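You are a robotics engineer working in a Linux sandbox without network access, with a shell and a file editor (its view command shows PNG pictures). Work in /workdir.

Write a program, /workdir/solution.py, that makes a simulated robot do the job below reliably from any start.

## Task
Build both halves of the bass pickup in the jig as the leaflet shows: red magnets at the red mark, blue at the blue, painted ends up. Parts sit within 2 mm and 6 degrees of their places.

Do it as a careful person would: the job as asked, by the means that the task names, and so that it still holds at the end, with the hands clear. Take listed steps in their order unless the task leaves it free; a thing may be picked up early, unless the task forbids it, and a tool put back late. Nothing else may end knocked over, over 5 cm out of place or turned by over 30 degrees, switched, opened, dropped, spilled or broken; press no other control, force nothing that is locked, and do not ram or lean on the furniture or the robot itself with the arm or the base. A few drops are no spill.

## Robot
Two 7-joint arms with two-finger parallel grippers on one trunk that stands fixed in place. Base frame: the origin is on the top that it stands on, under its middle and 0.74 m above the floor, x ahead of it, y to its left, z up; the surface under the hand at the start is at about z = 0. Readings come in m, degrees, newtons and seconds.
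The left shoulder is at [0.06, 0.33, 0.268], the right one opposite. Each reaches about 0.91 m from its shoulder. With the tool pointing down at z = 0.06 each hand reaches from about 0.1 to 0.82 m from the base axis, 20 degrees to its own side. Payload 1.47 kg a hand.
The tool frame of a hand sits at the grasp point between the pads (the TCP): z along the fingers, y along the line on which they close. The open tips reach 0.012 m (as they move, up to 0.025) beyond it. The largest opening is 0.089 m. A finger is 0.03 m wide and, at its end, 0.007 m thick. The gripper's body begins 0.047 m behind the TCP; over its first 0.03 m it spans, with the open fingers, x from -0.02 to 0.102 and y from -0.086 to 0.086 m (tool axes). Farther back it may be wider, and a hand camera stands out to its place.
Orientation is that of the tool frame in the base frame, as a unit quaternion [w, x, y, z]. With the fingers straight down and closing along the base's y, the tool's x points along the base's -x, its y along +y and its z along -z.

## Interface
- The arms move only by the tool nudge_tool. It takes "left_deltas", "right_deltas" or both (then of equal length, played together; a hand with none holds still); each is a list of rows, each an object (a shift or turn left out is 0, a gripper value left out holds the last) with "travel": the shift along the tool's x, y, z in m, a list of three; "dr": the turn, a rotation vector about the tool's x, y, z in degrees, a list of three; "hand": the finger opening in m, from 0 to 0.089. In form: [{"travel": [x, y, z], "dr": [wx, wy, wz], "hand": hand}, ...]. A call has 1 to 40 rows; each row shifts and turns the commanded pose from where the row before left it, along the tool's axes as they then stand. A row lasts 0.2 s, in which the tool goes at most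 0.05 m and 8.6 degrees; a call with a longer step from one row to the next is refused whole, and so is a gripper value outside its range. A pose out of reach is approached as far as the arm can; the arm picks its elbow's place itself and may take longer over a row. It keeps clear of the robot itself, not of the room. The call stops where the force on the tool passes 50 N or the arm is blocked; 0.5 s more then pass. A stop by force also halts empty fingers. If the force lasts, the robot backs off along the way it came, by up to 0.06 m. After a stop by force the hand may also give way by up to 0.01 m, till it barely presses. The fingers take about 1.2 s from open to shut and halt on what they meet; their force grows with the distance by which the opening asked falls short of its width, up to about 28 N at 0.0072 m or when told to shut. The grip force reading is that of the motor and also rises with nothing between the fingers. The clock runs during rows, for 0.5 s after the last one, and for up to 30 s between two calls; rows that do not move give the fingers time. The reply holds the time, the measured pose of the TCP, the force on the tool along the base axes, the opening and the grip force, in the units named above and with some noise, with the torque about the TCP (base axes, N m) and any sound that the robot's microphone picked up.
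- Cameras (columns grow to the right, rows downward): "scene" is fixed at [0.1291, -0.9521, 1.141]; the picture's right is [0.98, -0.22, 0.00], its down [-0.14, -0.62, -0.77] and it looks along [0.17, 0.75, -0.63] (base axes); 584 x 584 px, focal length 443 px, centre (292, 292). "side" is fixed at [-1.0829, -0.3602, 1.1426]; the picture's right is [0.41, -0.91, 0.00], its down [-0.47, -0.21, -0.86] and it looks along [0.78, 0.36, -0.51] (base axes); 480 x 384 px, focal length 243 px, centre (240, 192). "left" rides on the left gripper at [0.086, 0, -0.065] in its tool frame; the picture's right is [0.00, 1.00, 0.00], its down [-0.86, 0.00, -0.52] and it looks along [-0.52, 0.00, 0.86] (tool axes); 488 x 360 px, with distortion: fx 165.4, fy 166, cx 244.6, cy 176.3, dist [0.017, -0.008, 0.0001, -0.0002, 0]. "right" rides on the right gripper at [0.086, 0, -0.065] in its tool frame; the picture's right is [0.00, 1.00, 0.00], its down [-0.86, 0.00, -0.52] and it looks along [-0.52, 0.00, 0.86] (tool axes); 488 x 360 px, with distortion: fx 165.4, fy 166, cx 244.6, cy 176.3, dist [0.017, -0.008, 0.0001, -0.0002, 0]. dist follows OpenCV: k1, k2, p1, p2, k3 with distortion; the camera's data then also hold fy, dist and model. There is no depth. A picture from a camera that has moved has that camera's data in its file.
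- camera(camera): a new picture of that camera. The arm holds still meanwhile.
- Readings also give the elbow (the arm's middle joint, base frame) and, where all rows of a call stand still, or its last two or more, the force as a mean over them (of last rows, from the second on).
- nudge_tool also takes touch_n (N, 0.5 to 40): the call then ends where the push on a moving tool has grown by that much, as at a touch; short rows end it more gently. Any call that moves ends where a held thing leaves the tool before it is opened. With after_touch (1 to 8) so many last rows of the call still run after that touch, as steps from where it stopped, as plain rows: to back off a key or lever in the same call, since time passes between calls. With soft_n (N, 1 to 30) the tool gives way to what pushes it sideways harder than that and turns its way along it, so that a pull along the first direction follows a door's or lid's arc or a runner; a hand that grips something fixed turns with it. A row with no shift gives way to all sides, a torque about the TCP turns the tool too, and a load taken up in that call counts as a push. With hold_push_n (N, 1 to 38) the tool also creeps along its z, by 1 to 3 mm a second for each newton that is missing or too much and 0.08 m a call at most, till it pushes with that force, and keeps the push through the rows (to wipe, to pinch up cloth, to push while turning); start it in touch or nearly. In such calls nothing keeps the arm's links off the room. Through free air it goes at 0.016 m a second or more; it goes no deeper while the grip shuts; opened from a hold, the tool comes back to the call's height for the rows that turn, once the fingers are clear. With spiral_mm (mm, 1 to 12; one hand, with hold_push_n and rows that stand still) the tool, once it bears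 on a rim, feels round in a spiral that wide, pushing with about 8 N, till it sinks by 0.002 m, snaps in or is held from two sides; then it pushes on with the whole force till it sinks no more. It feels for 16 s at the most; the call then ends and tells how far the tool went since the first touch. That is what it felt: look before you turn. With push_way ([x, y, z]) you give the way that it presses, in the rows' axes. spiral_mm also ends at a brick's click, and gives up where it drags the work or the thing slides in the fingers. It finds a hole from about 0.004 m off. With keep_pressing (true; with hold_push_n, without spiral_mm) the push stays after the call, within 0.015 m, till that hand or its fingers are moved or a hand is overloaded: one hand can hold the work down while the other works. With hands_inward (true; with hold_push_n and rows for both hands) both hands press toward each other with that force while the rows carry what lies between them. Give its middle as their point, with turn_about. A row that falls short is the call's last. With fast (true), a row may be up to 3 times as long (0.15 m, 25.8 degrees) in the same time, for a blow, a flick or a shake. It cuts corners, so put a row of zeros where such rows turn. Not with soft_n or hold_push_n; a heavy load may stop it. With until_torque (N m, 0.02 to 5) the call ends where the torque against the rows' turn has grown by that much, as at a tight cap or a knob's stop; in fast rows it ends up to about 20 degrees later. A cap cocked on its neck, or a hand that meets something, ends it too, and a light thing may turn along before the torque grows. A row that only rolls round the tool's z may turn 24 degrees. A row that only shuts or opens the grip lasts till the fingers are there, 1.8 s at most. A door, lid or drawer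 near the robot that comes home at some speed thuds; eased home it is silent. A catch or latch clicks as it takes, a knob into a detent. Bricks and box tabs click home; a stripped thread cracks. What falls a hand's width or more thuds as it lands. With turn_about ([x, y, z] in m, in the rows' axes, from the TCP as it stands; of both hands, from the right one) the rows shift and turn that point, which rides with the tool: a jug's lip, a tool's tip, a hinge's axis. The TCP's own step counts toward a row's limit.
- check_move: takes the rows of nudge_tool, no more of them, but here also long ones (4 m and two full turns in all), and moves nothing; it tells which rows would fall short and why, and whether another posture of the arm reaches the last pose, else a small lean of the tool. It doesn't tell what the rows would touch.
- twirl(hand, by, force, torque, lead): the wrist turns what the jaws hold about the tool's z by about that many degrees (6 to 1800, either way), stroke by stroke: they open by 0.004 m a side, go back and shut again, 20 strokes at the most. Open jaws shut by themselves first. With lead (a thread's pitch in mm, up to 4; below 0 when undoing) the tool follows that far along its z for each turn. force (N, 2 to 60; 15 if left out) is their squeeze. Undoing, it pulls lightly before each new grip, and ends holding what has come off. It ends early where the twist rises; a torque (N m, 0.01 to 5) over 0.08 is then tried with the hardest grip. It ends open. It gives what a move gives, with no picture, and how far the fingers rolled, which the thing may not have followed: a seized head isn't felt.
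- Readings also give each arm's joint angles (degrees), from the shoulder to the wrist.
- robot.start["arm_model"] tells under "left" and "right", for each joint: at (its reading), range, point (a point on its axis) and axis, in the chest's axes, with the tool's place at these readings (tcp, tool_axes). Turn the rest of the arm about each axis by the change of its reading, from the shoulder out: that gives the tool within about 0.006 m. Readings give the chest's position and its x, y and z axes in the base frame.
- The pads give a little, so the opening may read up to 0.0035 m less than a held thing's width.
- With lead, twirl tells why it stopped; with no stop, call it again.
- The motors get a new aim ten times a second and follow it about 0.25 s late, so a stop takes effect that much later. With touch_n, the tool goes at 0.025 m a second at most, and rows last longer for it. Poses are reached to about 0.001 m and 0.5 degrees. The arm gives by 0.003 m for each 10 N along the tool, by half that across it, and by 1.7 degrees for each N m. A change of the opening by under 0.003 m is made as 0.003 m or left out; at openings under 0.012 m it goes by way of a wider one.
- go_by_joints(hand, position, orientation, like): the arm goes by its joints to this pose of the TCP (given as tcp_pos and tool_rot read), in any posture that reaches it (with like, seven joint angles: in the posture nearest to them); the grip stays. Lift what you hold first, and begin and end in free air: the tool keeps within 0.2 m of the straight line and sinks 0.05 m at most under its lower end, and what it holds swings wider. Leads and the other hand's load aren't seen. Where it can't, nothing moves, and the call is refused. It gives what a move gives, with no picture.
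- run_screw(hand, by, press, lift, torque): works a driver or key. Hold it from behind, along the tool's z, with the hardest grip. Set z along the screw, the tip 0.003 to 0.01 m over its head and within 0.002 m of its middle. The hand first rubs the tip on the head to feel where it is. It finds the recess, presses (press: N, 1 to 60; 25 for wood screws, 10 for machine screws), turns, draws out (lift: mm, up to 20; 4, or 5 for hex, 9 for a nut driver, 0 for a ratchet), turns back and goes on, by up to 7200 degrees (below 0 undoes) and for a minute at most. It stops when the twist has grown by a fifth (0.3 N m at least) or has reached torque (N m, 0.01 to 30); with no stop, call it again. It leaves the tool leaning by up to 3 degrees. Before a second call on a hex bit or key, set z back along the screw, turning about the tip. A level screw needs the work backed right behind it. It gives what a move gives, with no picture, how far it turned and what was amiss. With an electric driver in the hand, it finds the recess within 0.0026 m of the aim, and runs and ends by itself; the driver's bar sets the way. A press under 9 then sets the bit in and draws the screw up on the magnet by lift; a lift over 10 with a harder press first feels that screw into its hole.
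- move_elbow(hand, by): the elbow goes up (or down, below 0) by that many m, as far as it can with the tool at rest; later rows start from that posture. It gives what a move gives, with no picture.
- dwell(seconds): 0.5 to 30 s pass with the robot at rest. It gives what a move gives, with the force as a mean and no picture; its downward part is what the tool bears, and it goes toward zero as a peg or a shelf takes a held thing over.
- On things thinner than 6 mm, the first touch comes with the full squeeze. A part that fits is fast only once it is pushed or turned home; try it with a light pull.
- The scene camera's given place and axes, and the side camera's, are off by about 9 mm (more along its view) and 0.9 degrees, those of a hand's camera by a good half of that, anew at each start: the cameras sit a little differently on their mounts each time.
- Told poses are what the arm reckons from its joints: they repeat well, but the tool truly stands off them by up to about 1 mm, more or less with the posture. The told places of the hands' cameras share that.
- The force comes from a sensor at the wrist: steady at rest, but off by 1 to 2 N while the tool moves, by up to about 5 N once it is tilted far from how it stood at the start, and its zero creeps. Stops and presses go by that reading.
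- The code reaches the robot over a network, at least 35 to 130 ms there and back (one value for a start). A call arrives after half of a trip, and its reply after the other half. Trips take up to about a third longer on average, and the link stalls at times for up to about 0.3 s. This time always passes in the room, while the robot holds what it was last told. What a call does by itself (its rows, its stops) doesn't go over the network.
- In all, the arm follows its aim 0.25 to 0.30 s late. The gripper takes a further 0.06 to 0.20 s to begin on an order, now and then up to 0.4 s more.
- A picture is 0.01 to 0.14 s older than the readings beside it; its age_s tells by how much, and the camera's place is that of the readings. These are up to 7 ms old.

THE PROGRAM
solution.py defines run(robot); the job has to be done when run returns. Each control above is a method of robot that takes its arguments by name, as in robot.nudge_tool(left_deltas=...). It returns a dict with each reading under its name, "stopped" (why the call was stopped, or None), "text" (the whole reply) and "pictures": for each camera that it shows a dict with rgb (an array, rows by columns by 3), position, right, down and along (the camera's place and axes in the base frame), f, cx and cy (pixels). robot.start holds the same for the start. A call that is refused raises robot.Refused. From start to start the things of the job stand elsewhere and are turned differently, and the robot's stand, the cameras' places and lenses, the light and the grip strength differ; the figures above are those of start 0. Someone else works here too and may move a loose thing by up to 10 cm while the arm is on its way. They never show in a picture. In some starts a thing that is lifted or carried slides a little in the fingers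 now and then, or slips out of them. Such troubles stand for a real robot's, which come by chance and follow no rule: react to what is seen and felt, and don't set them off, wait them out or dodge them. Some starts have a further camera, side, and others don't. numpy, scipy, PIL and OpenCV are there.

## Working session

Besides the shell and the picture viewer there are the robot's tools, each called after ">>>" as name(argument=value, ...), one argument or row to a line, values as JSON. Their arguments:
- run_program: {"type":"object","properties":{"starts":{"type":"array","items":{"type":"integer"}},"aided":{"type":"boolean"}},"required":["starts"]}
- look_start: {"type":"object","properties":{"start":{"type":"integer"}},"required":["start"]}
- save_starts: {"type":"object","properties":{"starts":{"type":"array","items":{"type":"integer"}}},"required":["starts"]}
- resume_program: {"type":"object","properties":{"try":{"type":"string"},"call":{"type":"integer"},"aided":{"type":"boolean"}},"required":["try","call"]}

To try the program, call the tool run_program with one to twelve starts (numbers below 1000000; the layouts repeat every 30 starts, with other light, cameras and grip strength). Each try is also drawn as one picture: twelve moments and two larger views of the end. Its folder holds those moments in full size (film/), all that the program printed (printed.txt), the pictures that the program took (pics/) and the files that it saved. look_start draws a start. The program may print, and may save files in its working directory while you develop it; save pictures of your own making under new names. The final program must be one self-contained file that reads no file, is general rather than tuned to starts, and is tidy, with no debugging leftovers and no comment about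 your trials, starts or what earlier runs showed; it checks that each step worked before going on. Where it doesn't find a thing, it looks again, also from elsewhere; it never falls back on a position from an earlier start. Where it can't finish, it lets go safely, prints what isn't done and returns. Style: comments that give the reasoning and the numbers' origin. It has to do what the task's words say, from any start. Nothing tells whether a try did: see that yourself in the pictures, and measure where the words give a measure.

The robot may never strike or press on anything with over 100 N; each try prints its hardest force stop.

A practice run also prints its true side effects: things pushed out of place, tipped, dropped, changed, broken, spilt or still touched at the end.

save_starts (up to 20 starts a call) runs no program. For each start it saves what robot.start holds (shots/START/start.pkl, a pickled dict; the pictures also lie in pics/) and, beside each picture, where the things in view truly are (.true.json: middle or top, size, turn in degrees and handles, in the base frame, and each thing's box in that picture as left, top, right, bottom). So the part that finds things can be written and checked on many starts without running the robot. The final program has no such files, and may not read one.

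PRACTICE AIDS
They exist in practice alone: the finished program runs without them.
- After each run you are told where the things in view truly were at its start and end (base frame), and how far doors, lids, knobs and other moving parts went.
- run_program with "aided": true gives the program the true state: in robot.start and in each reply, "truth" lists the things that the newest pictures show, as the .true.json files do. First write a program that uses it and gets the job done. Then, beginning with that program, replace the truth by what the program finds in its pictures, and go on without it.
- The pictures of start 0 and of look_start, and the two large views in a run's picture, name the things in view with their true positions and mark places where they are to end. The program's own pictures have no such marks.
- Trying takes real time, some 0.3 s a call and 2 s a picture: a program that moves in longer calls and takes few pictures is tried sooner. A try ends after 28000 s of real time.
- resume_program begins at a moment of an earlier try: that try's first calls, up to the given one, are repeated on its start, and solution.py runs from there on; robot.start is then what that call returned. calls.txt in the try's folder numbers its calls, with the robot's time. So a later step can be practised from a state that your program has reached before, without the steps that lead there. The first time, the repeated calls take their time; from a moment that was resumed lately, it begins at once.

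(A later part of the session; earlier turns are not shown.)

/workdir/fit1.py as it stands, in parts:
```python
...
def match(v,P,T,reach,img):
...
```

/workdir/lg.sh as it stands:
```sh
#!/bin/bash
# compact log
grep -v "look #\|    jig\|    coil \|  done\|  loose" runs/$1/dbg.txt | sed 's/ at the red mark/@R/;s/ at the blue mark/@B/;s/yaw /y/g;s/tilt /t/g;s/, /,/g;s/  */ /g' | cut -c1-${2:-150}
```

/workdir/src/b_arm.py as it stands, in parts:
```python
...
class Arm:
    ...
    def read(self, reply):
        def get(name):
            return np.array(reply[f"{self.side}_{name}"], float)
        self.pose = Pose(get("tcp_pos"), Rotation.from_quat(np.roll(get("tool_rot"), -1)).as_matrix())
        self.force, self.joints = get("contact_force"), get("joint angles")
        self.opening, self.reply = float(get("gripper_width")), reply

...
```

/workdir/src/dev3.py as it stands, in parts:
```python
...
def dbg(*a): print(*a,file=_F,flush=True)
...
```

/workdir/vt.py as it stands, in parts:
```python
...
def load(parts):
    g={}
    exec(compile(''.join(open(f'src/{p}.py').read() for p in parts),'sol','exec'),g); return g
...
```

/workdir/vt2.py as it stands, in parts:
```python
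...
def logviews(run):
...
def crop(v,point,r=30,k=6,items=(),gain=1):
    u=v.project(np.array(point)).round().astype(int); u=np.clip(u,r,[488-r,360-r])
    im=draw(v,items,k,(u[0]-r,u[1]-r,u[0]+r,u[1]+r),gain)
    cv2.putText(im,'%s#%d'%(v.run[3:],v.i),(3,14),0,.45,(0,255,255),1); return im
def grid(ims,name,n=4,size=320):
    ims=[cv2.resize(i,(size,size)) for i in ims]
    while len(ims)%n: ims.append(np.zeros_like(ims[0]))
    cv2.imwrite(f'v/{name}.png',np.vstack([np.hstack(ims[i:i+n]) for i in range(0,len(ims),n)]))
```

View /workdir/runs/030_start16/film.png

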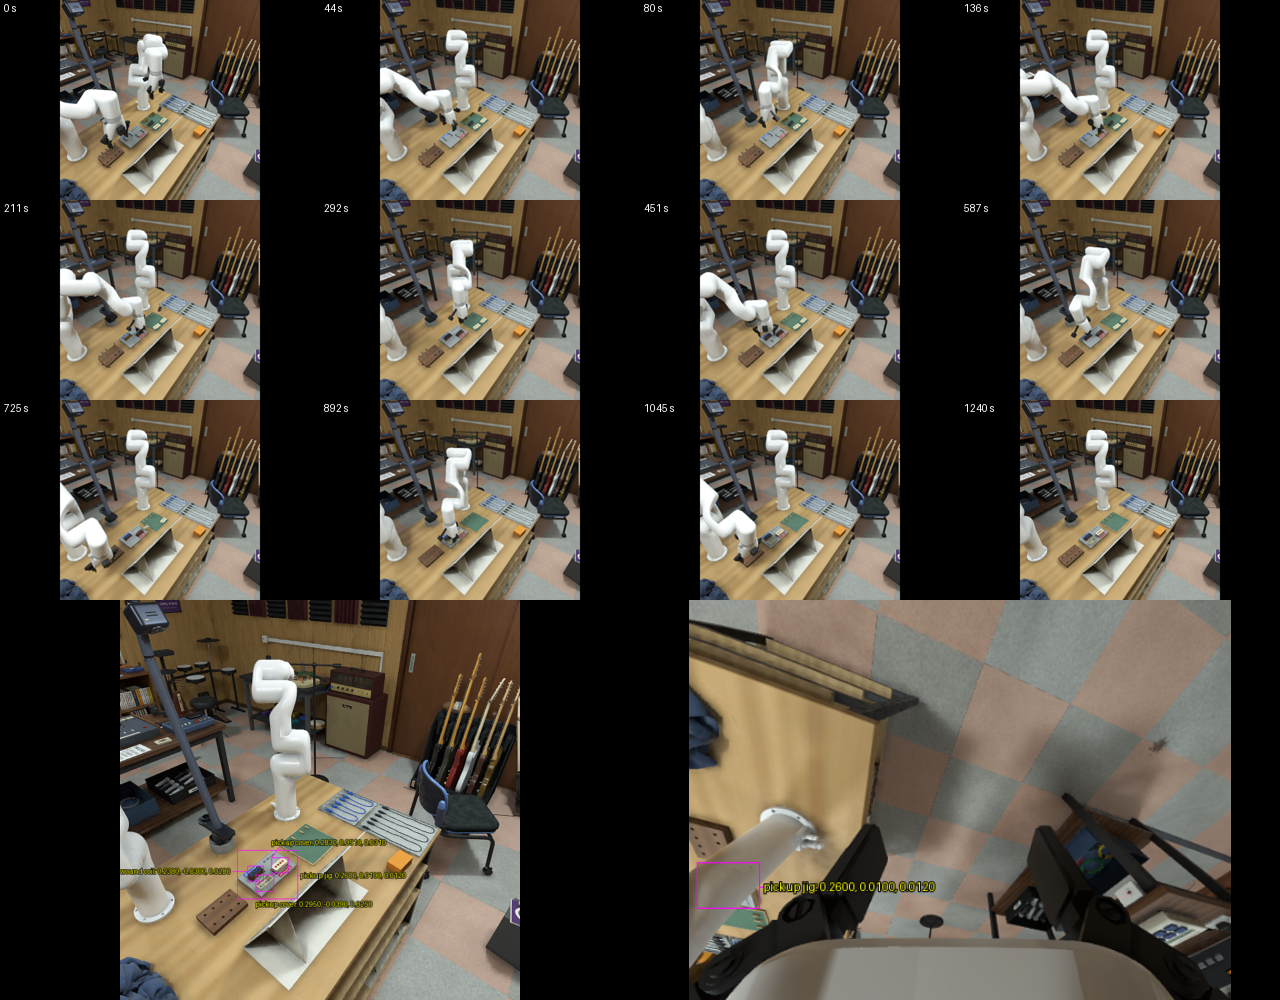

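```bash
cd /workdir && ./lg.sh 030_start0 150 | grep -v "settle\|held \[\|TRY .* 0 True\|grip p\|POSTURE" | head -75; grep "loose" runs/030_start0/dbg.txt | cut -c1-100 | grep "plate\|coil"
```

```text
 cal right [2.7,-1.2,-6.3] [-0.59 -0.37 -0.27] [261.5,-250.0,18.0] y42.3 t0.0 m 1.00 s 1.00
 cal left [-3.8,-3.3,9.1] [ 0.27 -0.36 -0.2 ] [260.7,-251.2,18.0] y41.7 t0.0 m 1.00 s 0.98
PLAN a plate@R left plate cost 1.0 drawback 0.0 [258.2,-60.3,18.9] y-91.7 t0.0 real 121
 part [258.7,-58.4,19.0] y-91.9 t0.0 m 0.98 s 1.00 TRUE d [-0.3,1.6,1.0] y-92.0 t0
 feel False short [-0.5,-0.3,-0.3] p [258.4,-58.8,40.4] f [-0.1,0.3,0.0] w 38.4
 load [-1.9,-0.2,23.9] y-179.4 t0.4 m 0.90 blind TRUE d [1.4,0.8,2.3] y-138.0 t0
 feel False short [-0.5,-0.0,0.2] p [217.9,-260.5,44.1] f [-1.1,0.0,-0.7] w 25.8
 seated a plate@R True off [0.1,-0.4,0.2] y-0.1 t0.3 m 0.98 s 1.00 TRUE d [-0.2,-0.4,-0.4] y-138.0 t0
PLAN a plate@B left plate cost 0.3 drawback 0.0 [258.6,29.5,18.0] y-87.4 t0.0 real 191
 part [259.2,31.5,19.8] y-87.0 t0.0 m 1.00 s 1.00 TRUE d [0.2,1.5,1.8] y-87.0 t0
 feel False short [-0.5,-0.1,-0.2] p [259.1,31.0,41.2] f [0.1,-0.1,0.2] w 38.1
 load [-1.6,0.1,24.2] y-179.4 t0.3 m 0.80 blind TRUE d [0.8,0.7,1.6] y-138.0 t0
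 STOP stopped in row 3 (left hand): the held thing left the tool; the commanded pose is now the measured one t 137.1
 !! try_in a part has slipped out of the left hand
 !! seat a part has slipped out of the left hand
 seated a plate@R True off [0.3,0.4,0.8] y-0.2 t1.2 m 0.93 s 1.00 TRUE d [-1.2,0.3,0.7] y-138.0 t0
 seated a plate@B False off [-0.1,-3.8,0.5] y-1.3 t2.6 m 0.47 s 1.00 TRUE d [-1.0,0.8,-3.8] y-136.0 t18
 seated a plate@B True off [0.0,0.0,0.4] y-1.0 t1.1 m 0.53 s 1.00 TRUE d [-7.6,8.8,-3.9] y-136.0 t18
PLAN a coil@R left coil cost 1.0 drawback 0.0 [321.9,-59.1,24.4] y-85.4 t0.0 real 339
 part [322.8,-60.1,22.9] y-85.8 t0.0 m 0.97 s 1.00 TRUE d [-0.2,-0.1,-1.1] y-85.0 t0
 feel False short [-0.4,-0.0,0.3] p [322.8,-60.5,37.7] f [-0.2,-0.2,0.4] w 38.4
 load [0.1,0.2,14.8] y-179.5 t0.0 m 0.88 blind TRUE d [-0.3,-0.4,-0.8] y-138.0 t0
 feel False short [-0.3,0.5,-1.8] p [216.2,-261.5,49.4] f [-0.9,1.5,3.8] w 25.8
 seated a coil@R True off [-0.2,-0.0,-0.4] y0.0 t0.6 m 0.93 s 1.00 TRUE d [-0.8,0.1,-0.8] y-138.0 t0
PLAN a coil@B left coil cost 0.7 drawback 0.0 [386.3,-19.9,25.2] y-18.3 t0.0 real 422
 part [388.8,-21.3,22.4] y-18.6 t0.0 m 0.99 s 1.00 TRUE d [0.8,-0.3,-1.6] y162.0 t0
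 feel False short [0.2,-0.2,0.4] p [388.6,-21.5,37.1] f [-0.3,-0.1,0.0] w 37.7
 load [0.3,0.3,14.8] y-179.7 t0.0 m 0.84 blind TRUE d [1.1,1.1,-1.0] y-138.0 t0
 feel True short [-0.1,0.0,-6.5] p [305.7,-240.6,54.1] f [-0.5,0.6,0.5] w 25.8
 TRY coil 0 False
 load [0.6,0.3,14.4] y-179.5 t0.1 m 0.80 blind TRUE d [0.9,0.6,-1.3] y-138.0 t0
 feel True short [0.9,-0.2,-6.5] p [305.0,-241.4,53.9] f [-0.6,0.3,0.1] w 25.8
 TRY coil 1 False
 load [0.3,0.3,14.2] y-179.5 t0.0 m 0.82 blind TRUE d [0.2,0.7,-1.6] y-138.0 t0
 feel True short [0.5,0.1,-6.3] p [304.1,-241.8,53.9] f [-0.2,0.3,-0.2] w 25.8
 TRY coil 2 False
 load [0.1,0.4,14.5] y-179.7 t0.0 m 0.83 blind TRUE d [0.2,0.8,-1.1] y-138.0 t0
 feel True short [0.4,-0.1,-6.4] p [305.8,-240.6,53.9] f [-0.7,0.6,0.3] w 25.8
 TRY coil 3 False
 load [0.4,0.3,14.2] y-179.5 t0.1 m 0.84 blind TRUE d [0.8,0.9,-1.2] y-138.0 t0
 feel True short [0.4,-1.3,-6.9] p [306.7,-242.2,54.2] f [-0.2,0.2,0.7] w 25.8
 TRY coil 4 False
 load [0.2,0.4,14.9] y180.0 t0.1 m 0.85 blind TRUE d [0.9,0.6,-0.8] y-138.0 t0
 feel True short [-0.1,-0.4,-6.1] p [305.0,-240.8,54.0] f [-0.5,0.8,0.7] w 25.8
 TRY coil 5 False
 load [0.5,0.3,14.4] y-179.5 t0.2 m 0.82 blind TRUE d [1.0,0.7,-1.5] y-139.0 t0
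 feel True short [-0.2,-0.2,-6.9] p [304.2,-242.2,54.1] f [-0.4,0.5,0.3] w 25.8
 TRY coil 6 False
 load [0.2,0.5,14.8] y-179.9 t0.1 m 0.86 blind TRUE d [0.2,0.2,-1.0] y-138.0 t0
 feel True short [0.3,-0.3,-6.4] p [306.7,-240.1,54.0] f [-0.2,0.6,0.6] w 25.8
 TRY coil 7 False
 feel True short [0.6,-0.1,-2.7] p [270.1,-195.4,47.4] f [-0.3,0.0,0.7] w 25.8
 !! seat a coil@B would not go in
 seated a coil@R True off [0.1,-0.0,-0.3] y-0.4 t1.8 m 0.98 s 1.00 TRUE d [-1.3,0.2,-0.3] y-138.0 t0
 seated a plate@B False off [-0.3,4.3,0.9] y4.6 t1.4 m 0.48 s 1.00 TRUE d [-7.0,7.5,-4.0] y-137.0 t18
 seated a coil@B False off [3.7,-0.9,-1.8] y0.3 t5.2 m 0.51 s 1.00 TRUE d [41.7,-47.9,-0.6] y-138.0 t0
 seated a plate@B False off [-0.1,-0.6,0.3] y0.6 t1.6 m 0.47 s 1.00 TRUE d [-7.1,8.2,-4.1] y-137.0 t18
 seated a coil@B False off [0.9,2.4,-2.1] y3.3 t5.3 m 0.33 s 1.00 TRUE d [35.3,-42.4,-0.4] y-138.0 t0
PLAN a plate@B left plate cost 4.9 drawback 3.8 [313.8,-249.4,21.3] y-136.3 t0.0 real 766
 part [312.9,-248.9,22.9] y-137.4 t12.2 m 1.00 s 1.00 TRUE d [0.0,-0.1,-1.1] y-137.0 t18
 feel True short [-0.1,0.6,-3.5] p [316.0,-239.1,49.7] f [-0.5,-0.5,0.4] w 36.0
 !! close_on the fingers did not get hold of a plate part
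 !! take the fingers did not get hold of a plate part
 seated a coil@R True off [0.1,-0.0,-0.1] y-0.3 t1.2 m 0.96 s 1.00 TRUE d [-1.0,0.4,-0.5] y-138.0 t0
 seated a plate@B True off [-0.4,1.2,1.3] y-0.1 t2.0 m 0.92 s 1.00 TRUE d [-1.0,-0.2,0.8] y-138.0 t0
 seated a coil@B False off [-0.9,-2.6,-0.1] y2.4 t2.5 m 0.49 s 1.00 TRUE d [36.3,-48.1,1.5] y-138.0 t0
 seated a coil@B False off [1.3,0.6,-0.7] y3.8 t7.4 m 0.44 s 1.00 TRUE d [36.9,-43.5,0.8] y-138.0 t0
PLAN a coil@B left coil cost 0.8 drawback 0.0 [270.0,-194.8,32.9] y-137.8 t0.0 real 928
 part [269.3,-195.3,32.6] y-138.8 t0.0 m 0.93 s 1.00 TRUE d [-0.7,-0.3,-1.4] y-138.0 t0
 feel False short [-0.3,0.6,-0.3] p [269.5,-196.0,48.0] f [-0.7,-0.3,0.1] w 38.1
 load [0.3,-0.1,15.1] y-179.4 t0.0 m 0.87 blind TRUE d [0.1,-0.2,-1.1] y-138.0 t0
 feel False short [-0.3,0.1,-1.5] p [305.0,-240.4,50.0] f [-1.3,-2.7,1.4] w 25.8
 seated a coil@B True off [-0.3,-0.0,-0.7] y0.0 t0.8 m 0.94 s 1.00 TRUE d [0.3,-0.1,-0.7] y-138.0 t0
PLAN a red magnet@R right red cost 7.6 drawback 6.0 [336.7,-497.5,32.0] y105.6 t0.0 real 1010
 part [336.7,-498.1,32.0] y105.6 t0.0 m 0.96 s 1.00 TRUE d [0.7,-0.1,-0.0] y-90.0 t0
  loose plate [258.2, -60.3, 18.9] yaw 88.3 tilt 0.0 m 0.98 s 0.67
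  loose plate [258.6, 29.5, 18.0] yaw 92.6 tilt 0.0 m 0.97 s 1.00
  loose coil [322.0, -59.5, 24.4] yaw 95.7 tilt 0.0 m 0.87 s 0.67
  loose coil [386.8, -21.1, 24.7] yaw 161.5 tilt 0.0 m 0.83 s 0.79
  loose coil [386.3, -19.9, 25.2] yaw 161.7 tilt 0.0 m 0.90 s 0.67
  loose coil [321.9, -59.1, 24.4] yaw 94.6 tilt 0.0 m 0.89 s 0.83
  loose plate [313.8, -249.4, 21.3] yaw 43.7 tilt 0.0 m 0.76 s 1.00
  loose coil [269.8, -195.3, 33.6] yaw 42.0 tilt 0.0 m 0.90 s 0.67
  loose coil [270.0, -194.8, 32.9] yaw 42.2 tilt 0.0 m 0.85 s 0.92
```

```bash
cd /workdir && grep -v "settle\|held \[\|TRY .* 0 True\|POSTURE\|    jig\|seated a [rb]" runs/030_start5/dbg.txt | cut -c1-170 | tail -70; grep -h "END" runs/030*/dbg.txt
```

```text
  look #52 seat t 443
    coil blue [-0.4, 0.4, 0.0] 0.30 m 0.93 s 1.00
  done seat
PLAN a cover at the red mark  right cover cost 1.4 drawback 0.0 [258.8, 141.4, 13.4] yaw -178.0 tilt 0.0 real 930
  look #53 take t 448
    part [259.4, 138.2, 13.2] yaw -178.7 tilt 0.0 m 0.54 s 1.00 TRUE d [-42.6, 28.2, -0.8] yaw 0.0 tilt 0
    feel False short [0.1, 0.4, 0.1] p [259.5, 137.8, 29.0] f [0.4, 0.5, 0.2] w 42.8
    grip p [259.4, 137.7, 28.9] f [0.4, 0.6, 0.1] w 0.0
    grip p [259.4, 137.7, 28.9] f [0.4, 0.6, 0.2] w 42.8
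  !! close_on the fingers did not get hold of a cover part
  !! take the fingers did not get hold of a cover part
  look #54 sweep t 465
  look #55 sweep t 468
  look #56 sweep t 470
  look #57 sweep t 473
  look #58 sweep t 482
  look #59 sweep t 484
  look #60 sweep t 487
  look #61 sweep t 491
  look #62 audit t 495
  look #63 audit t 498
  done audit
  loose cover [311.8, 102.1, 14.3] yaw 0.1 tilt 0.0 m 0.99 s 1.00
  done recover
PLAN a cover at the red mark  left cover cost 1.3 drawback 0.0 [311.8, 102.1, 14.3] yaw 0.1 tilt 0.0 m 0.99 s 1.00 real 1031
  look #64 take t 506
    part [312.7, 102.4, 13.7] yaw 0.2 tilt 0.0 m 1.00 s 1.00 TRUE d [-0.3, 0.4, -0.3] yaw 0.0 tilt 0
    feel True short [0.1, -0.0, -2.0] p [312.6, 102.4, 31.6] f [0.2, 1.4, 1.0] w 42.8
    grip p [312.6, 102.3, 31.6] f [0.4, 0.6, 0.1] w 30.9
  done take
  look #65 try_in t 518
    load [-0.2, 0.0, 17.8] yaw -179.7 tilt 0.1 m 0.91 blind TRUE d [0.4, -0.1, -0.8] yaw 42.0 tilt 0
    feel False short [0.4, -0.2, -2.7] p [289.6, -220.1, 55.5] f [0.0, 1.7, 3.7] w 30.9
    grip p [289.5, -219.7, 56.8] f [0.3, 0.8, 0.0] w 37.7
  look #66 seat t 532
    seated a cover at the red mark True off [0.4, 0.2, 0.5] yaw -0.1 tilt 0.6 m 1.00 s 1.00 TRUE d [-0.3, 0.0, 0.2] yaw 42.0 tilt 0
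  done seat
  look #67 sweep t 537
  look #68 sweep t 541
  look #69 sweep t 544
  look #70 sweep t 547
  look #71 sweep t 556
  look #72 sweep t 559
  look #73 sweep t 562
  look #74 sweep t 564
  look #75 audit t 568
    seated a cover at the red mark True off [0.2, -0.0, 0.1] yaw 0.1 tilt 0.2 m 0.96 s 1.00 TRUE d [-0.0, 0.3, 0.2] yaw 42.0 tilt 0
  look #76 audit t 587
  done audit
  loose cover [416.6, 52.6, 21.8] yaw 7.6 tilt 0.0 m 0.97 s 1.00
  done recover
PLAN a cover at the blue mark  left cover cost 3.2 drawback 0.0 [416.6, 52.6, 21.8] yaw 7.6 tilt 0.0 m 0.97 s 1.00 real 1204
  look #77 take t 594
    part [417.3, 52.8, 21.9] yaw 7.4 tilt 0.0 m 0.95 s 1.00 TRUE d [0.3, -0.2, -0.1] yaw -173.0 tilt 0
    feel False short [0.1, -0.1, -0.2] p [417.2, 52.7, 38.0] f [0.2, 0.9, 0.2] w 42.5
    grip p [417.1, 52.8, 38.0] f [0.2, 1.0, 0.4] w 30.9
  done take
  look #78 try_in t 610
    load [-0.8, 0.1, 16.5] yaw -179.9 tilt 0.3 m 0.93 blind TRUE d [0.3, 0.5, 0.2] yaw 43.0 tilt 0
    feel False short [-0.3, 0.6, -2.3] p [202.1, -240.2, 53.9] f [0.2, 2.1, 3.9] w 30.9
    grip p [202.2, -240.0, 54.7] f [0.4, 0.7, 0.1] w 37.7
  look #79 seat t 622
    seated a cover at the blue mark True off [-0.6, 0.1, 0.5] yaw -0.1 tilt 0.6 m 1.00 s 1.00 TRUE d [0.1, -0.1, 0.1] yaw 42.0 tilt 0
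  done seat
  look #80 audit t 627
    seated a cover at the red mark True off [-0.1, 0.1, 0.5] yaw -0.4 tilt 0.6 m 0.99 s 1.00 TRUE d [0.1, 0.9, -0.0] yaw 42.0 tilt 0
  look #81 audit t 635
    seated a cover at the blue mark True off [-0.5, 0.1, -0.0] yaw 0.1 tilt 0.5 m 0.99 s 1.00 TRUE d [-0.3, -0.5, 0.1] yaw 42.0 tilt 0
  done audit
END real 1354
END real 1740
END real 2780
END real 1476
END real 1354
```

```bash
cd /workdir && python3 - <<'E'
import glob,re
import numpy as np
S={};P={}
for f in sorted(glob.glob('runs/0[12-9]*/dbg.txt')+glob.glob('runs/03*/dbg.txt')):
    L=open(f).read().split('\n'); kind=None
    for l in L:
        if l.startswith('PLAN'): kind=re.search(r'(left|right) (\w+)',l).group(2)
        if 'slipped' in l and '!! seat' in l or 'slipped' in l and '!! take' in l or 'slipped' in l and '!! hand' in l or 'slipped' in l and '!! put' in l: print(f,kind,l[:70])
        m=re.match(r'\s+seated a (\w+).* (True|False) off .* m ([\d.]+) s ([\d.]+) TRUE d (\[.*\]) yaw \S+ tilt (\d+)',l)
        if m:
            d=np.array(eval(m.group(5))); ok=np.abs(d).max()<2.5 and int(m.group(6))<3
            S.setdefault((m.group(1) if m.group(1) not in('red','blue') else 'mag',ok,m.group(2)),[]).append(float(m.group(3)))
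        m=re.match(r'\s+part .* m ([\d.]+) s ([\d.]+) TRUE d (\[.*\]) yaw \S+ tilt (\d+)',l)
        if m:
            d=np.array(eval(m.group(3))); ok=np.abs(d).max()<3.5
            P.setdefault((kind if kind not in('red','blue') else 'mag'+('L' if int(m.group(4))>45 else ''),ok),[]).append(float(m.group(1)))
for k in sorted(S): print('seated',k,len(S[k]),sorted(S[k])[:14] if k[1] else sorted(S[k])[-14:])
for k in sorted(P): print('part',k,len(P[k]),sorted(P[k])[:14] if k[1] else sorted(P[k])[-14:])
E
```

```text
runs/022_start1/dbg.txt plate   !! seat a plate part has slipped out of the hand
runs/030_start0/dbg.txt plate   !! seat a part has slipped out of the left hand
runs/030_start0/dbg.txt plate   !! seat a part has slipped out of the left hand
runs/030_start16/dbg.txt red   !! hand_over a part has slipped out of the left hand
runs/030_start16/dbg.txt cover   !! seat a part has slipped out of the right hand
runs/030_start16/dbg.txt red   !! hand_over a part has slipped out of the left hand
runs/030_start16/dbg.txt cover   !! seat a part has slipped out of the right hand
runs/030_start46/dbg.txt cover   !! seat a part has slipped out of the right hand
runs/030_start46/dbg.txt cover   !! seat a part has slipped out of the right hand
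seated ('coil', np.False_, 'False') 10 [0.33, 0.33, 0.44, 0.44, 0.49, 0.49, 0.51, 0.51, 0.55, 0.68]
seated ('coil', False, 'True') 1 [0.93]
seated ('coil', True, 'True') 70 [0.7, 0.72, 0.75, 0.81, 0.83, 0.85, 0.86, 0.86, 0.88, 0.88, 0.89, 0.9, 0.91, 0.91]
seated ('cover', np.False_, 'False') 29 [0.91, 0.91, 0.93, 0.93, 0.93, 0.93, 0.93, 0.93, 0.93, 0.93, 0.94, 0.94, 0.94, 0.94]
seated ('cover', True, 'False') 1 [0.6]
seated ('cover', True, 'True') 83 [0.94, 0.94, 0.96, 0.96, 0.97, 0.97, 0.97, 0.97, 0.97, 0.97, 0.97, 0.97, 0.97, 0.99]
seated ('mag', np.False_, 'False') 29 [0.0, 0.0, 0.0, 0.0, 0.0, 0.0, 0.08, 0.08, 0.12, 0.23, 0.46, 0.5, 0.65, 0.73]
seated ('mag', np.False_, 'True') 6 [0.77, 0.77, 0.85, 0.85, 0.88, 1.0]
seated ('mag', True, 'True') 421 [0.65, 0.65, 0.65, 0.69, 0.73, 0.73, 0.73, 0.77, 0.77, 0.77, 0.77, 0.81, 0.81, 0.81]
seated ('plate', np.False_, 'False') 6 [0.47, 0.47, 0.47, 0.47, 0.48, 0.48]
seated ('plate', False, 'True') 6 [0.53, 0.53, 0.57, 0.73, 0.83, 0.83]
seated ('plate', True, 'False') 1 [1.0]
seated ('plate', True, 'True') 54 [0.92, 0.92, 0.92, 0.93, 0.93, 0.93, 0.95, 0.97, 0.97, 0.97, 0.97, 0.97, 0.97, 0.98]
part ('coil', np.True_) 82 [0.87, 0.87, 0.87, 0.88, 0.88, 0.89, 0.89, 0.89, 0.9, 0.9, 0.9, 0.9, 0.91, 0.91]
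part ('cover', np.False_) 6 [0.54, 0.54, 0.58, 0.63, 0.63, 1.0]
part ('cover', np.True_) 33 [0.89, 0.89, 0.93, 0.93, 0.95, 0.95, 0.96, 0.97, 0.97, 0.97, 0.98, 0.98, 1.0, 1.0]
part ('mag', np.False_) 5 [0.69, 0.71, 0.79, 0.88, 1.0]
part ('mag', np.True_) 141 [0.5, 0.5, 0.65, 0.69, 0.77, 0.85, 0.85, 0.88, 0.88, 0.92, 0.92, 0.92, 0.92, 0.92]
part ('magL', np.False_) 1 [0.52]
part ('magL', np.True_) 51 [0.69, 0.71, 0.71, 0.71, 0.73, 0.73, 0.75, 0.77, 0.77, 0.77, 0.77, 0.79, 0.79, 0.79]
part ('plate', np.False_) 2 [0.93, 0.93]
part ('plate', np.True_) 60 [0.95, 0.97, 0.98, 0.98, 0.98, 0.98, 0.98, 0.98, 0.98, 0.98, 0.98, 0.98, 0.98, 0.98]
```

```bash
cd /workdir && cat vt2.py; sed -n 1,60p t8.py; python3 - <<'E'
import pickle
st=pickle.load(open('/workdir/shots/0/start.pkl','rb'))
import numpy as np
np.set_printoptions(suppress=True,precision=3)
for k,v in st['arm_model']['left'].items(): print(k,v)
E
```

```text
from vt import *
import sys,time
G=load(['a_head','b_arm','c_view','d_find','e_plan','f_job']); globals().update(G)
def ps(P): return '%s yaw %.1f tilt %.1f'%((P.p*1000).round(1).tolist(),P.yaw,P.tilt)+(' m %.2f s %.2f'%(P.match,getattr(P,'seen',-1)) if hasattr(P,'match') else '')
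def logviews(run):
    out=[]
    for i,(tag,side,rep,o) in enumerate(pickle.load(open(f'runs/{run}/log.pkl','rb'))):
        a=FA(side); st=o['state']; a.mount=st['mount']; a.eye=st['eye']; Arm.read(a,rep)
        v=View(o['pictures'][side],a); v.tag=tag; v.truth=o.get('truth'); v.st=st; v.i=i; v.run=run
        v.jig=st['jig'] and Pose(*st['jig']); v.kind=st['load'] and st['load'][0]; v.held=st['load'] and Pose(*st['load'][1:])
        v.coils={k:Pose(*c) for k,c in st['coils'].items()}
        out.append(v)
    return out
def crop(v,point,r=30,k=6,items=(),gain=1):
    u=v.project(np.array(point)).round().astype(int); u=np.clip(u,r,[488-r,360-r])
    im=draw(v,items,k,(u[0]-r,u[1]-r,u[0]+r,u[1]+r),gain)
    cv2.putText(im,'%s#%d'%(v.run[3:],v.i),(3,14),0,.45,(0,255,255),1); return im
def grid(ims,name,n=4,size=320):
    ims=[cv2.resize(i,(size,size)) for i in ims]
    while len(ims)%n: ims.append(np.zeros_like(ims[0]))
    cv2.imwrite(f'v/{name}.png',np.vstack([np.hstack(ims[i:i+n]) for i in range(0,len(ims),n)]))
# detector check on the surveys of logged runs
from vt2 import *
from t3 import report, truth
def surveys(V):
    out=[];cur=[]
    for v in V:
        if v.tag=='sweep': cur.append(v)
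        if len(cur)==8: out.append(cur); cur=[]
    return out
def check(run,maxn=3):
    V=logviews(run); last={v.arm.side:v.arm.mount for v in V}
    for v in V: v.arm.mount=last[v.arm.side]
    arms={}
    for v in V: v.arm=arms.setdefault(v.arm.side,v.arm)
    for S in surveys(V)[:maxn]:
        nxt=[v for v in V if v.i>S[-1].i and v.tag not in('calibrate','sweep')] or [S[-1]]
        B=Bench([]); B.jig=nxt[0].jig; B.coils=nxt[0].coils
        for s,f in zip(B.slots,S[0].st['filled']): s.filled=f
        t0=time.time(); B.stand=find_stand(S)
        th=find_holed(S)+find_plates(S)+sum((find_magnets(S,c,B.jig,B.floor_under) for c in COLOURS),[])
        print('==',run,S[0].i,'t %.1f'%(time.time()-t0),sum(s.filled for s in B.slots)); report(th,truth(S))
if __name__=='__main__':
    for r in sys.argv[1:]: check(r)
at [25.27, 9.83, 16.66, 89.85, -2.87, 80.72, -137.85]
range [[-175.0, 175.0], [-116.0, 118.0], [-175.0, 175.0], [-3.0, 181.0], [-175.0, 175.0], [-95.0, 178.0], [-175.0, 175.0]]
point [[0.06, 0.33, 0.0], [0.06, 0.33, 0.0], [0.1052, 0.3086, 0.2887], [0.1436, 0.2739, 0.2801], [0.4061, 0.0415, 0.3014], [0.4061, 0.0415, 0.3014], [0.4624, -0.0095, 0.2044]]
axis [[0.0, 0.0, -1.0], [0.4268, 0.9043, 0.0], [-0.1544, 0.0729, -0.9853], [0.6644, 0.7458, -0.0489], [-0.7317, 0.6623, 0.161], [0.6712, 0.7413, 0.0005], [-0.0005, -0.0002, 1.0]]
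slides [False, False, False, False, False, False, False]
tcp [0.4625, -0.0094, 0.0546]
tool_axes [[-1.0, 0.0002, -0.0005], [0.0002, 1.0, 0.0002], [0.0005, 0.0002, -1.0]]
```

```bash
cd /workdir && python3 - <<'E'
import glob,re
import numpy as np
for f in sorted(glob.glob('runs/0[123]*/dbg.txt')):
    L=open(f).read().split('\n'); kind=None;look=None
    for l in L:
        if 'look #' in l: look=l.strip()
        if l.startswith('PLAN'): kind=re.search(r'(left|right) (\w+)',l).group(2)
        m=re.match(r'\s+seated a (\w+).* (True|False) off .* m ([\d.]+) s ([\d.]+) TRUE d (\[.*\]) yaw \S+ tilt (\d+)',l)
        if m:
            d=np.array(eval(m.group(5))); ok=np.abs(d).max()<2.5 and int(m.group(6))<3
            if not ok and m.group(2)=='True': print(f[5:17],look,l[10:200])
        m=re.match(r'\s+part .* m ([\d.]+) s ([\d.]+) TRUE d (\[.*\]) yaw \S+ tilt (\d+)',l)
        if m:
            d=np.array(eval(m.group(3))); ok=np.abs(d).max()<3.5
            if not ok: print(f[5:17],look,kind,l[:200])
E
grep -l "left the tool\|slipped" runs/*/printed.txt; ls runs | tail -40
```

```text
016_start21/ look #47 seat t 376  a red magnet at the red mark True off [-0.4, -1.4, 0.0] yaw 0.0 tilt 0.0 m 1.00 s 1.00 TRUE d [11.1, -3.4, 0.0] yaw 109.0 tilt 0
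016_start21/ look #66 audit t 455  a red magnet at the red mark True off [-0.8, -1.4, 0.0] yaw 0.0 tilt 0.0 m 0.85 s 1.00 TRUE d [10.9, -3.5, -0.0] yaw 109.0 tilt 0
016_start21/ look #68 take t 471 red     part [224.3, -172.5, 44.0] yaw -172.2 tilt 90.0 m 0.52 s 1.00 TRUE d [2.7, 0.8, 4.0] yaw -31.0 tilt 90
019_start10/ look #14 take t 103 red     part [273.0, -64.8, 22.0] yaw -66.9 tilt 90.0 m 0.71 s 1.00 TRUE d [-6.3, 128.4, -0.0] yaw -90.0 tilt 0
019_start21/ look #34 take t 270 red     part [196.8, -137.1, 22.0] yaw 177.5 tilt 90.0 m 0.79 s 1.00 TRUE d [4.8, 237.9, 12.0] yaw 103.0 tilt 0
019_start21/ look #52 take t 436 red     part [256.8, -136.9, 22.0] yaw 179.4 tilt 90.0 m 0.69 s 1.00 TRUE d [44.8, 239.8, 12.0] yaw 103.0 tilt 0
022_start1/d look #34 audit t 178  a plate at the red mark True off [-0.5, 0.6, 1.0] yaw 2.8 tilt 2.9 m 0.83 s 1.00 TRUE d [-2.1, 2.4, -1.6] yaw -35.0 tilt 5
022_start1/d look #47 audit t 254  a plate at the red mark True off [-0.4, 0.8, 0.7] yaw 1.9 tilt 2.3 m 0.83 s 1.00 TRUE d [-1.9, 2.4, -2.2] yaw -35.0 tilt 5
022_start1/d look #69 seat t 392  a coil at the blue mark True off [0.1, -0.0, 0.1] yaw 0.1 tilt 2.8 m 0.93 s 1.00 TRUE d [-0.6, 0.7, -1.7] yaw -36.0 tilt 3
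023_start38/ look #55 take t 444 cover     part [260.7, 267.7, 14.8] yaw -93.8 tilt 0.0 m 1.00 s 1.00 TRUE d [15.7, -2.3, 0.8] yaw 85.0 tilt 0
023_start38/ look #76 take t 549 cover     part [295.7, -118.3, 39.7] yaw 11.9 tilt 0.0 m 0.58 s 1.00 TRUE d [82.7, -30.3, 1.7] yaw -167.0 tilt 0
023_start47/ look #68 take t 480 blue     part [242.0, -252.6, 38.0] yaw -180.0 tilt 0.0 m 1.00 s 1.00 TRUE d [6.0, -0.6, 6.0] yaw 74.0 tilt 20
023_start47/ look #82 audit t 558  a blue magnet at the blue mark True off [-0.3, -0.8, 0.0] yaw 0.0 tilt 0.0 m 0.85 s 1.00 TRUE d [-7.2, 8.3, -1.2] yaw 6.0 tilt 0
023_start47/ look #93 audit t 634  a blue magnet at the blue mark True off [-0.1, -1.4, 0.0] yaw -0.0 tilt 0.0 m 0.88 s 1.00 TRUE d [-6.9, 8.9, -1.0] yaw 6.0 tilt 0
023_start47/ look #105 audit t 701  a blue magnet at the blue mark True off [-0.5, -1.2, 0.0] yaw -0.0 tilt 0.0 m 0.77 s 1.00 TRUE d [-6.9, 9.2, -0.1] yaw 6.0 tilt 0
023_start47/ look #125 audit t 814  a blue magnet at the blue mark True off [-0.7, 0.1, 0.0] yaw 0.0 tilt 0.0 m 0.77 s 1.00 TRUE d [0.3, -0.9, 0.3] yaw 6.0 tilt 3
023_start47/ look #127 take t 823 blue     part [190.1, -39.7, 56.0] yaw 90.0 tilt 0.0 m 0.88 s 1.00 TRUE d [-1.9, -2.7, 4.0] yaw 157.0 tilt 19
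027_start46/ look #61 audit t 392  a plate at the blue mark True off [-0.6, -0.3, 0.5] yaw -0.0 tilt 0.6 m 0.73 s 1.00 TRUE d [-39.4, -7.2, 0.8] yaw -95.0 tilt 180
027_start46/ look #72 audit t 444  a plate at the blue mark True off [0.3, -0.1, 0.2] yaw 0.3 tilt 0.8 m 0.57 s 1.00 TRUE d [-39.5, -7.3, 0.2] yaw -95.0 tilt 180
030_start0/d look #29 audit t 207  a plate at the blue mark True off [0.0, 0.0, 0.4] yaw -1.0 tilt 1.1 m 0.53 s 1.00 TRUE d [-7.6, 8.8, -3.9] yaw -136.0 tilt 18
030_start16/ look #14 take t 113 plate     part [208.7, 184.4, 17.4] yaw -92.4 tilt 0.0 m 0.93 s 1.00 TRUE d [-0.3, -5.6, -0.6] yaw -92.0 tilt 0
030_start16/ look #91 take t 795 cover     part [273.3, 130.3, 13.6] yaw 85.7 tilt 0.0 m 0.63 s 1.00 TRUE d [0.3, 2.3, -14.4] yaw -93.0 tilt 169
030_start5/d look #53 take t 448 cover     part [259.4, 138.2, 13.2] yaw -178.7 tilt 0.0 m 0.54 s 1.00 TRUE d [-42.6, 28.2, -0.8] yaw 0.0 tilt 0
runs/009_start1/printed.txt
runs/012_start1/printed.txt
runs/020_start21/printed.txt
runs/022_start1/printed.txt
runs/023_start46/printed.txt
runs/023_start47/printed.txt
runs/027_start46/printed.txt
runs/030_start0/printed.txt
runs/030_start16/printed.txt
runs/030_start46/printed.txt
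015_start11
015_start15
015_start19
015_start20
015_start23
015_start28
015_start5
016_start10
016_start19
016_start21
017_start0
017_start19
018_start19
019_start10
019_start19
019_start21
020_start21
021_start21
022_start1
022_start12
022_start21
023_start12
023_start34
023_start38
023_start46
023_start47
023_start53
024_start12
025_start0
026_start5
027_start0
027_start12
027_start46
027_start5
028_start9
029_start9
030_start0
030_start16
030_start46
030_start5
```

```bash
cd /workdir && cat > t20.py <<'E'
from vt2 import *
V=logviews('030_start16')
ims=[]
for i in (80,81,82,83,84,91):
    v=V[i]; ims.append(crop(v,[.273,.128,.015],r=28 if i!=91 else 90,k=8 if i!=91 else 3))
for i in (103,104,105,106,107,110):
    v=V[i]; ims.append(crop(v,[.295,-.039,.03],r=28 if i!=110 else 80,k=8 if i!=110 else 3))
grid(ims,'flip',n=4,size=330)
E
python3 t20.py
```

```text
(no output)
```

View /workdir/v/flip.png

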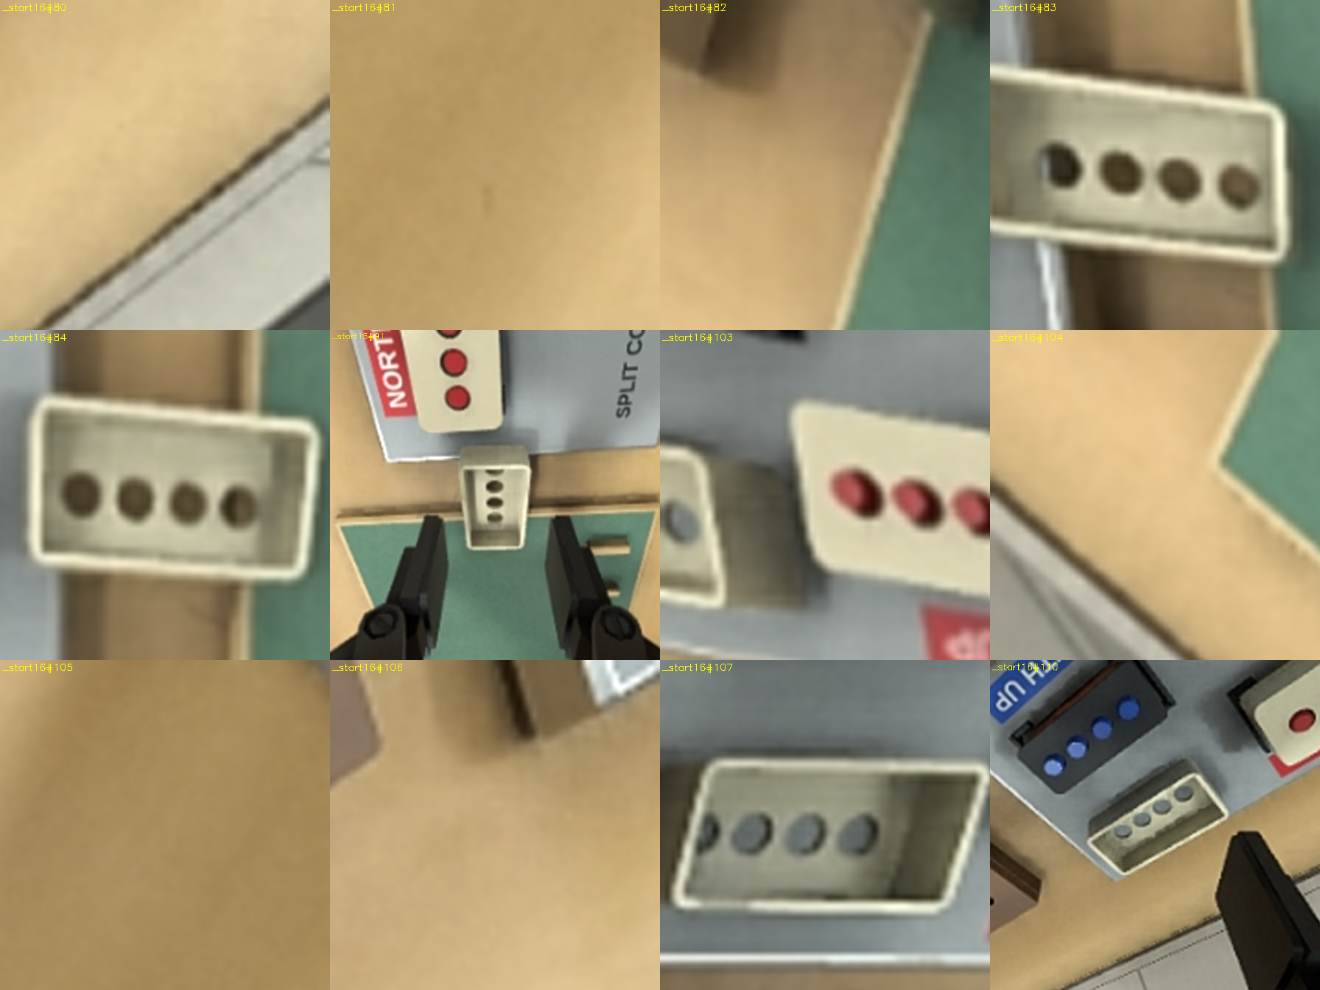

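```bash
cd /workdir && python3 - <<'E'
from vt2 import *
import glob
# every state in which a part was seen tumbled
for f in sorted(glob.glob('runs/0[23]*/log.pkl')):
    seen={}
    for i,(tag,side,rep,o) in enumerate(pickle.load(open(f,'rb'))):
        if tag not in('sweep','audit'): continue
        for t in o.get('truth') or []:
            n=t['name']
            if any(k in n for k in('base plate','wound','pickup cover')) and t['tilt']>4 or 'pole' in n and 4<t['tilt']<85 or 'pole' in n and t['tilt']>95:
                seen.setdefault((n,t['tilt']//3*3,tuple(np.round(t['centre'],3).tolist())),i)
    if seen: print(f,seen)
E
cat runs/030_start46/dbg.txt | grep -A40 "left the tool" | grep -v "look #\|seated\|jig" | cut -c1-170 | head -20;  cat runs/030_start16/dbg.txt | grep -B12 -A30 "left the tool" | grep -v "look #\|seated\|jig" | cut -c1-170 | head -30
```

```text
runs/022_start1/log.pkl {('brass base plate', 3, (0.204, -0.053, 0.022)): 26, ('wound coil', 9, (0.226, 0.02, 0.012)): 39}
runs/022_start21/log.pkl {('pickup cover', 9, (0.332, 0.096, 0.012)): 0, ('south pole magnet', 108, (0.338, -0.223, 0.025)): 79}
runs/023_start47/log.pkl {('south pole magnet', 18, (0.236, -0.252, 0.022)): 58, ('south pole magnet', 18, (0.192, -0.037, 0.042)): 116}
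runs/027_start0/log.pkl {('pickup cover', 12, (0.39, 0.084, 0.013)): 0}
runs/027_start46/log.pkl {('brass base plate', 180, (0.277, -0.023, 0.019)): 52}
runs/030_start0/log.pkl {('pickup cover', 12, (0.39, 0.084, 0.013)): 0, ('brass base plate', 18, (0.313, -0.249, 0.023)): 19}
runs/030_start16/log.pkl {('pickup cover', 168, (0.273, 0.128, 0.021)): 78, ('pickup cover', 180, (0.295, -0.039, 0.025)): 101}
    STOP stopped in row 1 (right hand): the held thing left the tool; the commanded pose is now the measured one t 608.5
  !! seat a part has slipped out of the right hand
    grip p [336.8, 279.0, 140.4] f [-0.2, 0.2, 0.3] w 0.0
    POSTURE right [-132.0, 3.0, 0.0, 101.0, 0.0, 75.0, -62.0] [-114.0, 3.0, -19.0, 101.0, 1.0, 75.0, -62.0]
  done audit
  loose cover [335.7, 279.1, 21.7] yaw 92.5 tilt 0.0 m 1.00 s 0.98
  done recover
PLAN a cover at the blue mark  left cover cost 1.5 drawback 0.0 [335.7, 279.1, 21.7] yaw 92.5 tilt 0.0 m 1.00 s 0.98 real 1360
    part [335.2, 278.6, 22.6] yaw 92.4 tilt 0.0 m 1.00 s 1.00 TRUE d [0.2, -0.4, 0.6] yaw -87.0 tilt 0
    feel False short [-0.1, 0.4, -0.4] p [334.8, 278.7, 38.8] f [0.6, 0.8, -0.1] w 42.3
    grip p [335.7, 278.8, 38.6] f [0.5, 0.7, 0.1] w 30.8
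    held [0.1, 0.0, 16.2] yaw 180.0 tilt 0.0
  done take
    load [-0.2, 0.1, 16.5] yaw 179.9 tilt 0.0 m 1.00 blind TRUE d [0.3, -1.0, -0.0] yaw -90.0 tilt 0
    settle miss [-0.0, -0.2, 0.4] -0.03
    feel False short [0.2, -0.4, -2.2] p [238.8, -31.6, 54.6] f [1.3, 2.9, 4.6] w 30.8
    TRY cover 0 True
    grip p [238.8, -31.5, 56.5] f [0.6, 0.9, 0.0] w 37.6
    feel True short [0.2, 0.0, -3.6] p [283.9, -34.9, 43.1] f [-0.1, 0.3, 0.4] w 7.7
    grip p [284.0, -35.0, 44.1] f [-0.2, 0.1, 0.2] w 14.7
  done put_aside
PLAN a red magnet at the red mark  left red cost 0.7 drawback 0.0 [286.4, -34.9, 22.0] yaw -63.1 tilt 90.0 m 1.00 s -1.00 real 768
    part [288.2, -32.1, 22.0] yaw -2.7 tilt 90.0 m 0.85 s 1.00 TRUE d [1.2, -0.7, -0.0] yaw -90.0 tilt 90
    feel True short [-0.5, 0.1, -1.9] p [315.6, -33.6, 43.5] f [-0.1, 0.3, 0.6] w 17.6
    grip p [315.6, -33.6, 43.5] f [0.0, 0.1, 0.0] w 7.7
    held [27.5, 0.0, 21.5] yaw 0.0 tilt 90.0
  done take
    STOP stopped (left hand): the held thing left the tool; the commanded pose is now the measured one t 404.4
  !! hand_over a part has slipped out of the left hand
    grip p [290.6, -35.3, 137.2] f [-0.1, 0.2, -0.2] w 0.0
    POSTURE left [-132.0, 3.0, 0.0, 101.0, 0.0, 75.0, -62.0] [-115.0, 3.0, -18.0, 101.0, 1.0, 76.0, -62.0]
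    POSTURE right [56.0, 1.0, 0.0, 132.0, 0.0, 48.0, -84.0] [44.0, 0.0, 11.0, 132.0, -0.0, 48.0, -84.0]
    coil blue [0.0, -0.3, 0.0] -0.06 m 0.94 s 1.00
  done audit
  loose red [302.9, -37.7, 22.0] yaw -179.4 tilt 90.0 m 0.77 s 1.00
  loose blue [286.7, -185.3, 32.0] yaw 0.0 tilt 0.0 m 0.86 s -1.00
  loose blue [287.1, -153.1, 32.0] yaw -0.0 tilt 0.0 m 0.78 s -1.00
  loose blue [205.2, -255.2, 20.0] yaw -0.0 tilt 0.0 m 0.71 s -1.00
  loose blue [181.6, -226.2, 4.0] yaw -146.1 tilt 90.0 m 0.56 s 1.00
  loose cover [337.7, 190.4, 22.0] yaw 84.1 tilt 0.0 m 0.97 s 0.97
  loose cover [338.7, 280.7, 20.6] yaw 92.2 tilt 0.0 m 0.90 s 0.98
  done recover
--
    coil blue [0.3, -0.3, 0.0] 0.21 m 0.93 s 1.00
  done seat
PLAN a cover at the red mark  right cover cost 1.2 drawback 0.0 [337.7, 190.4, 22.0] yaw 84.1 tilt 0.0 m 0.97 s 0.97 real 1510
    part [337.9, 189.6, 22.7] yaw 83.3 tilt 0.0 m 1.00 s 1.00 TRUE d [0.9, -0.4, 0.7] yaw -96.0 tilt 0
    feel False short [-0.2, 0.2, 0.4] p [337.7, 189.8, 38.1] f [0.4, -0.3, 0.1] w 42.9
```

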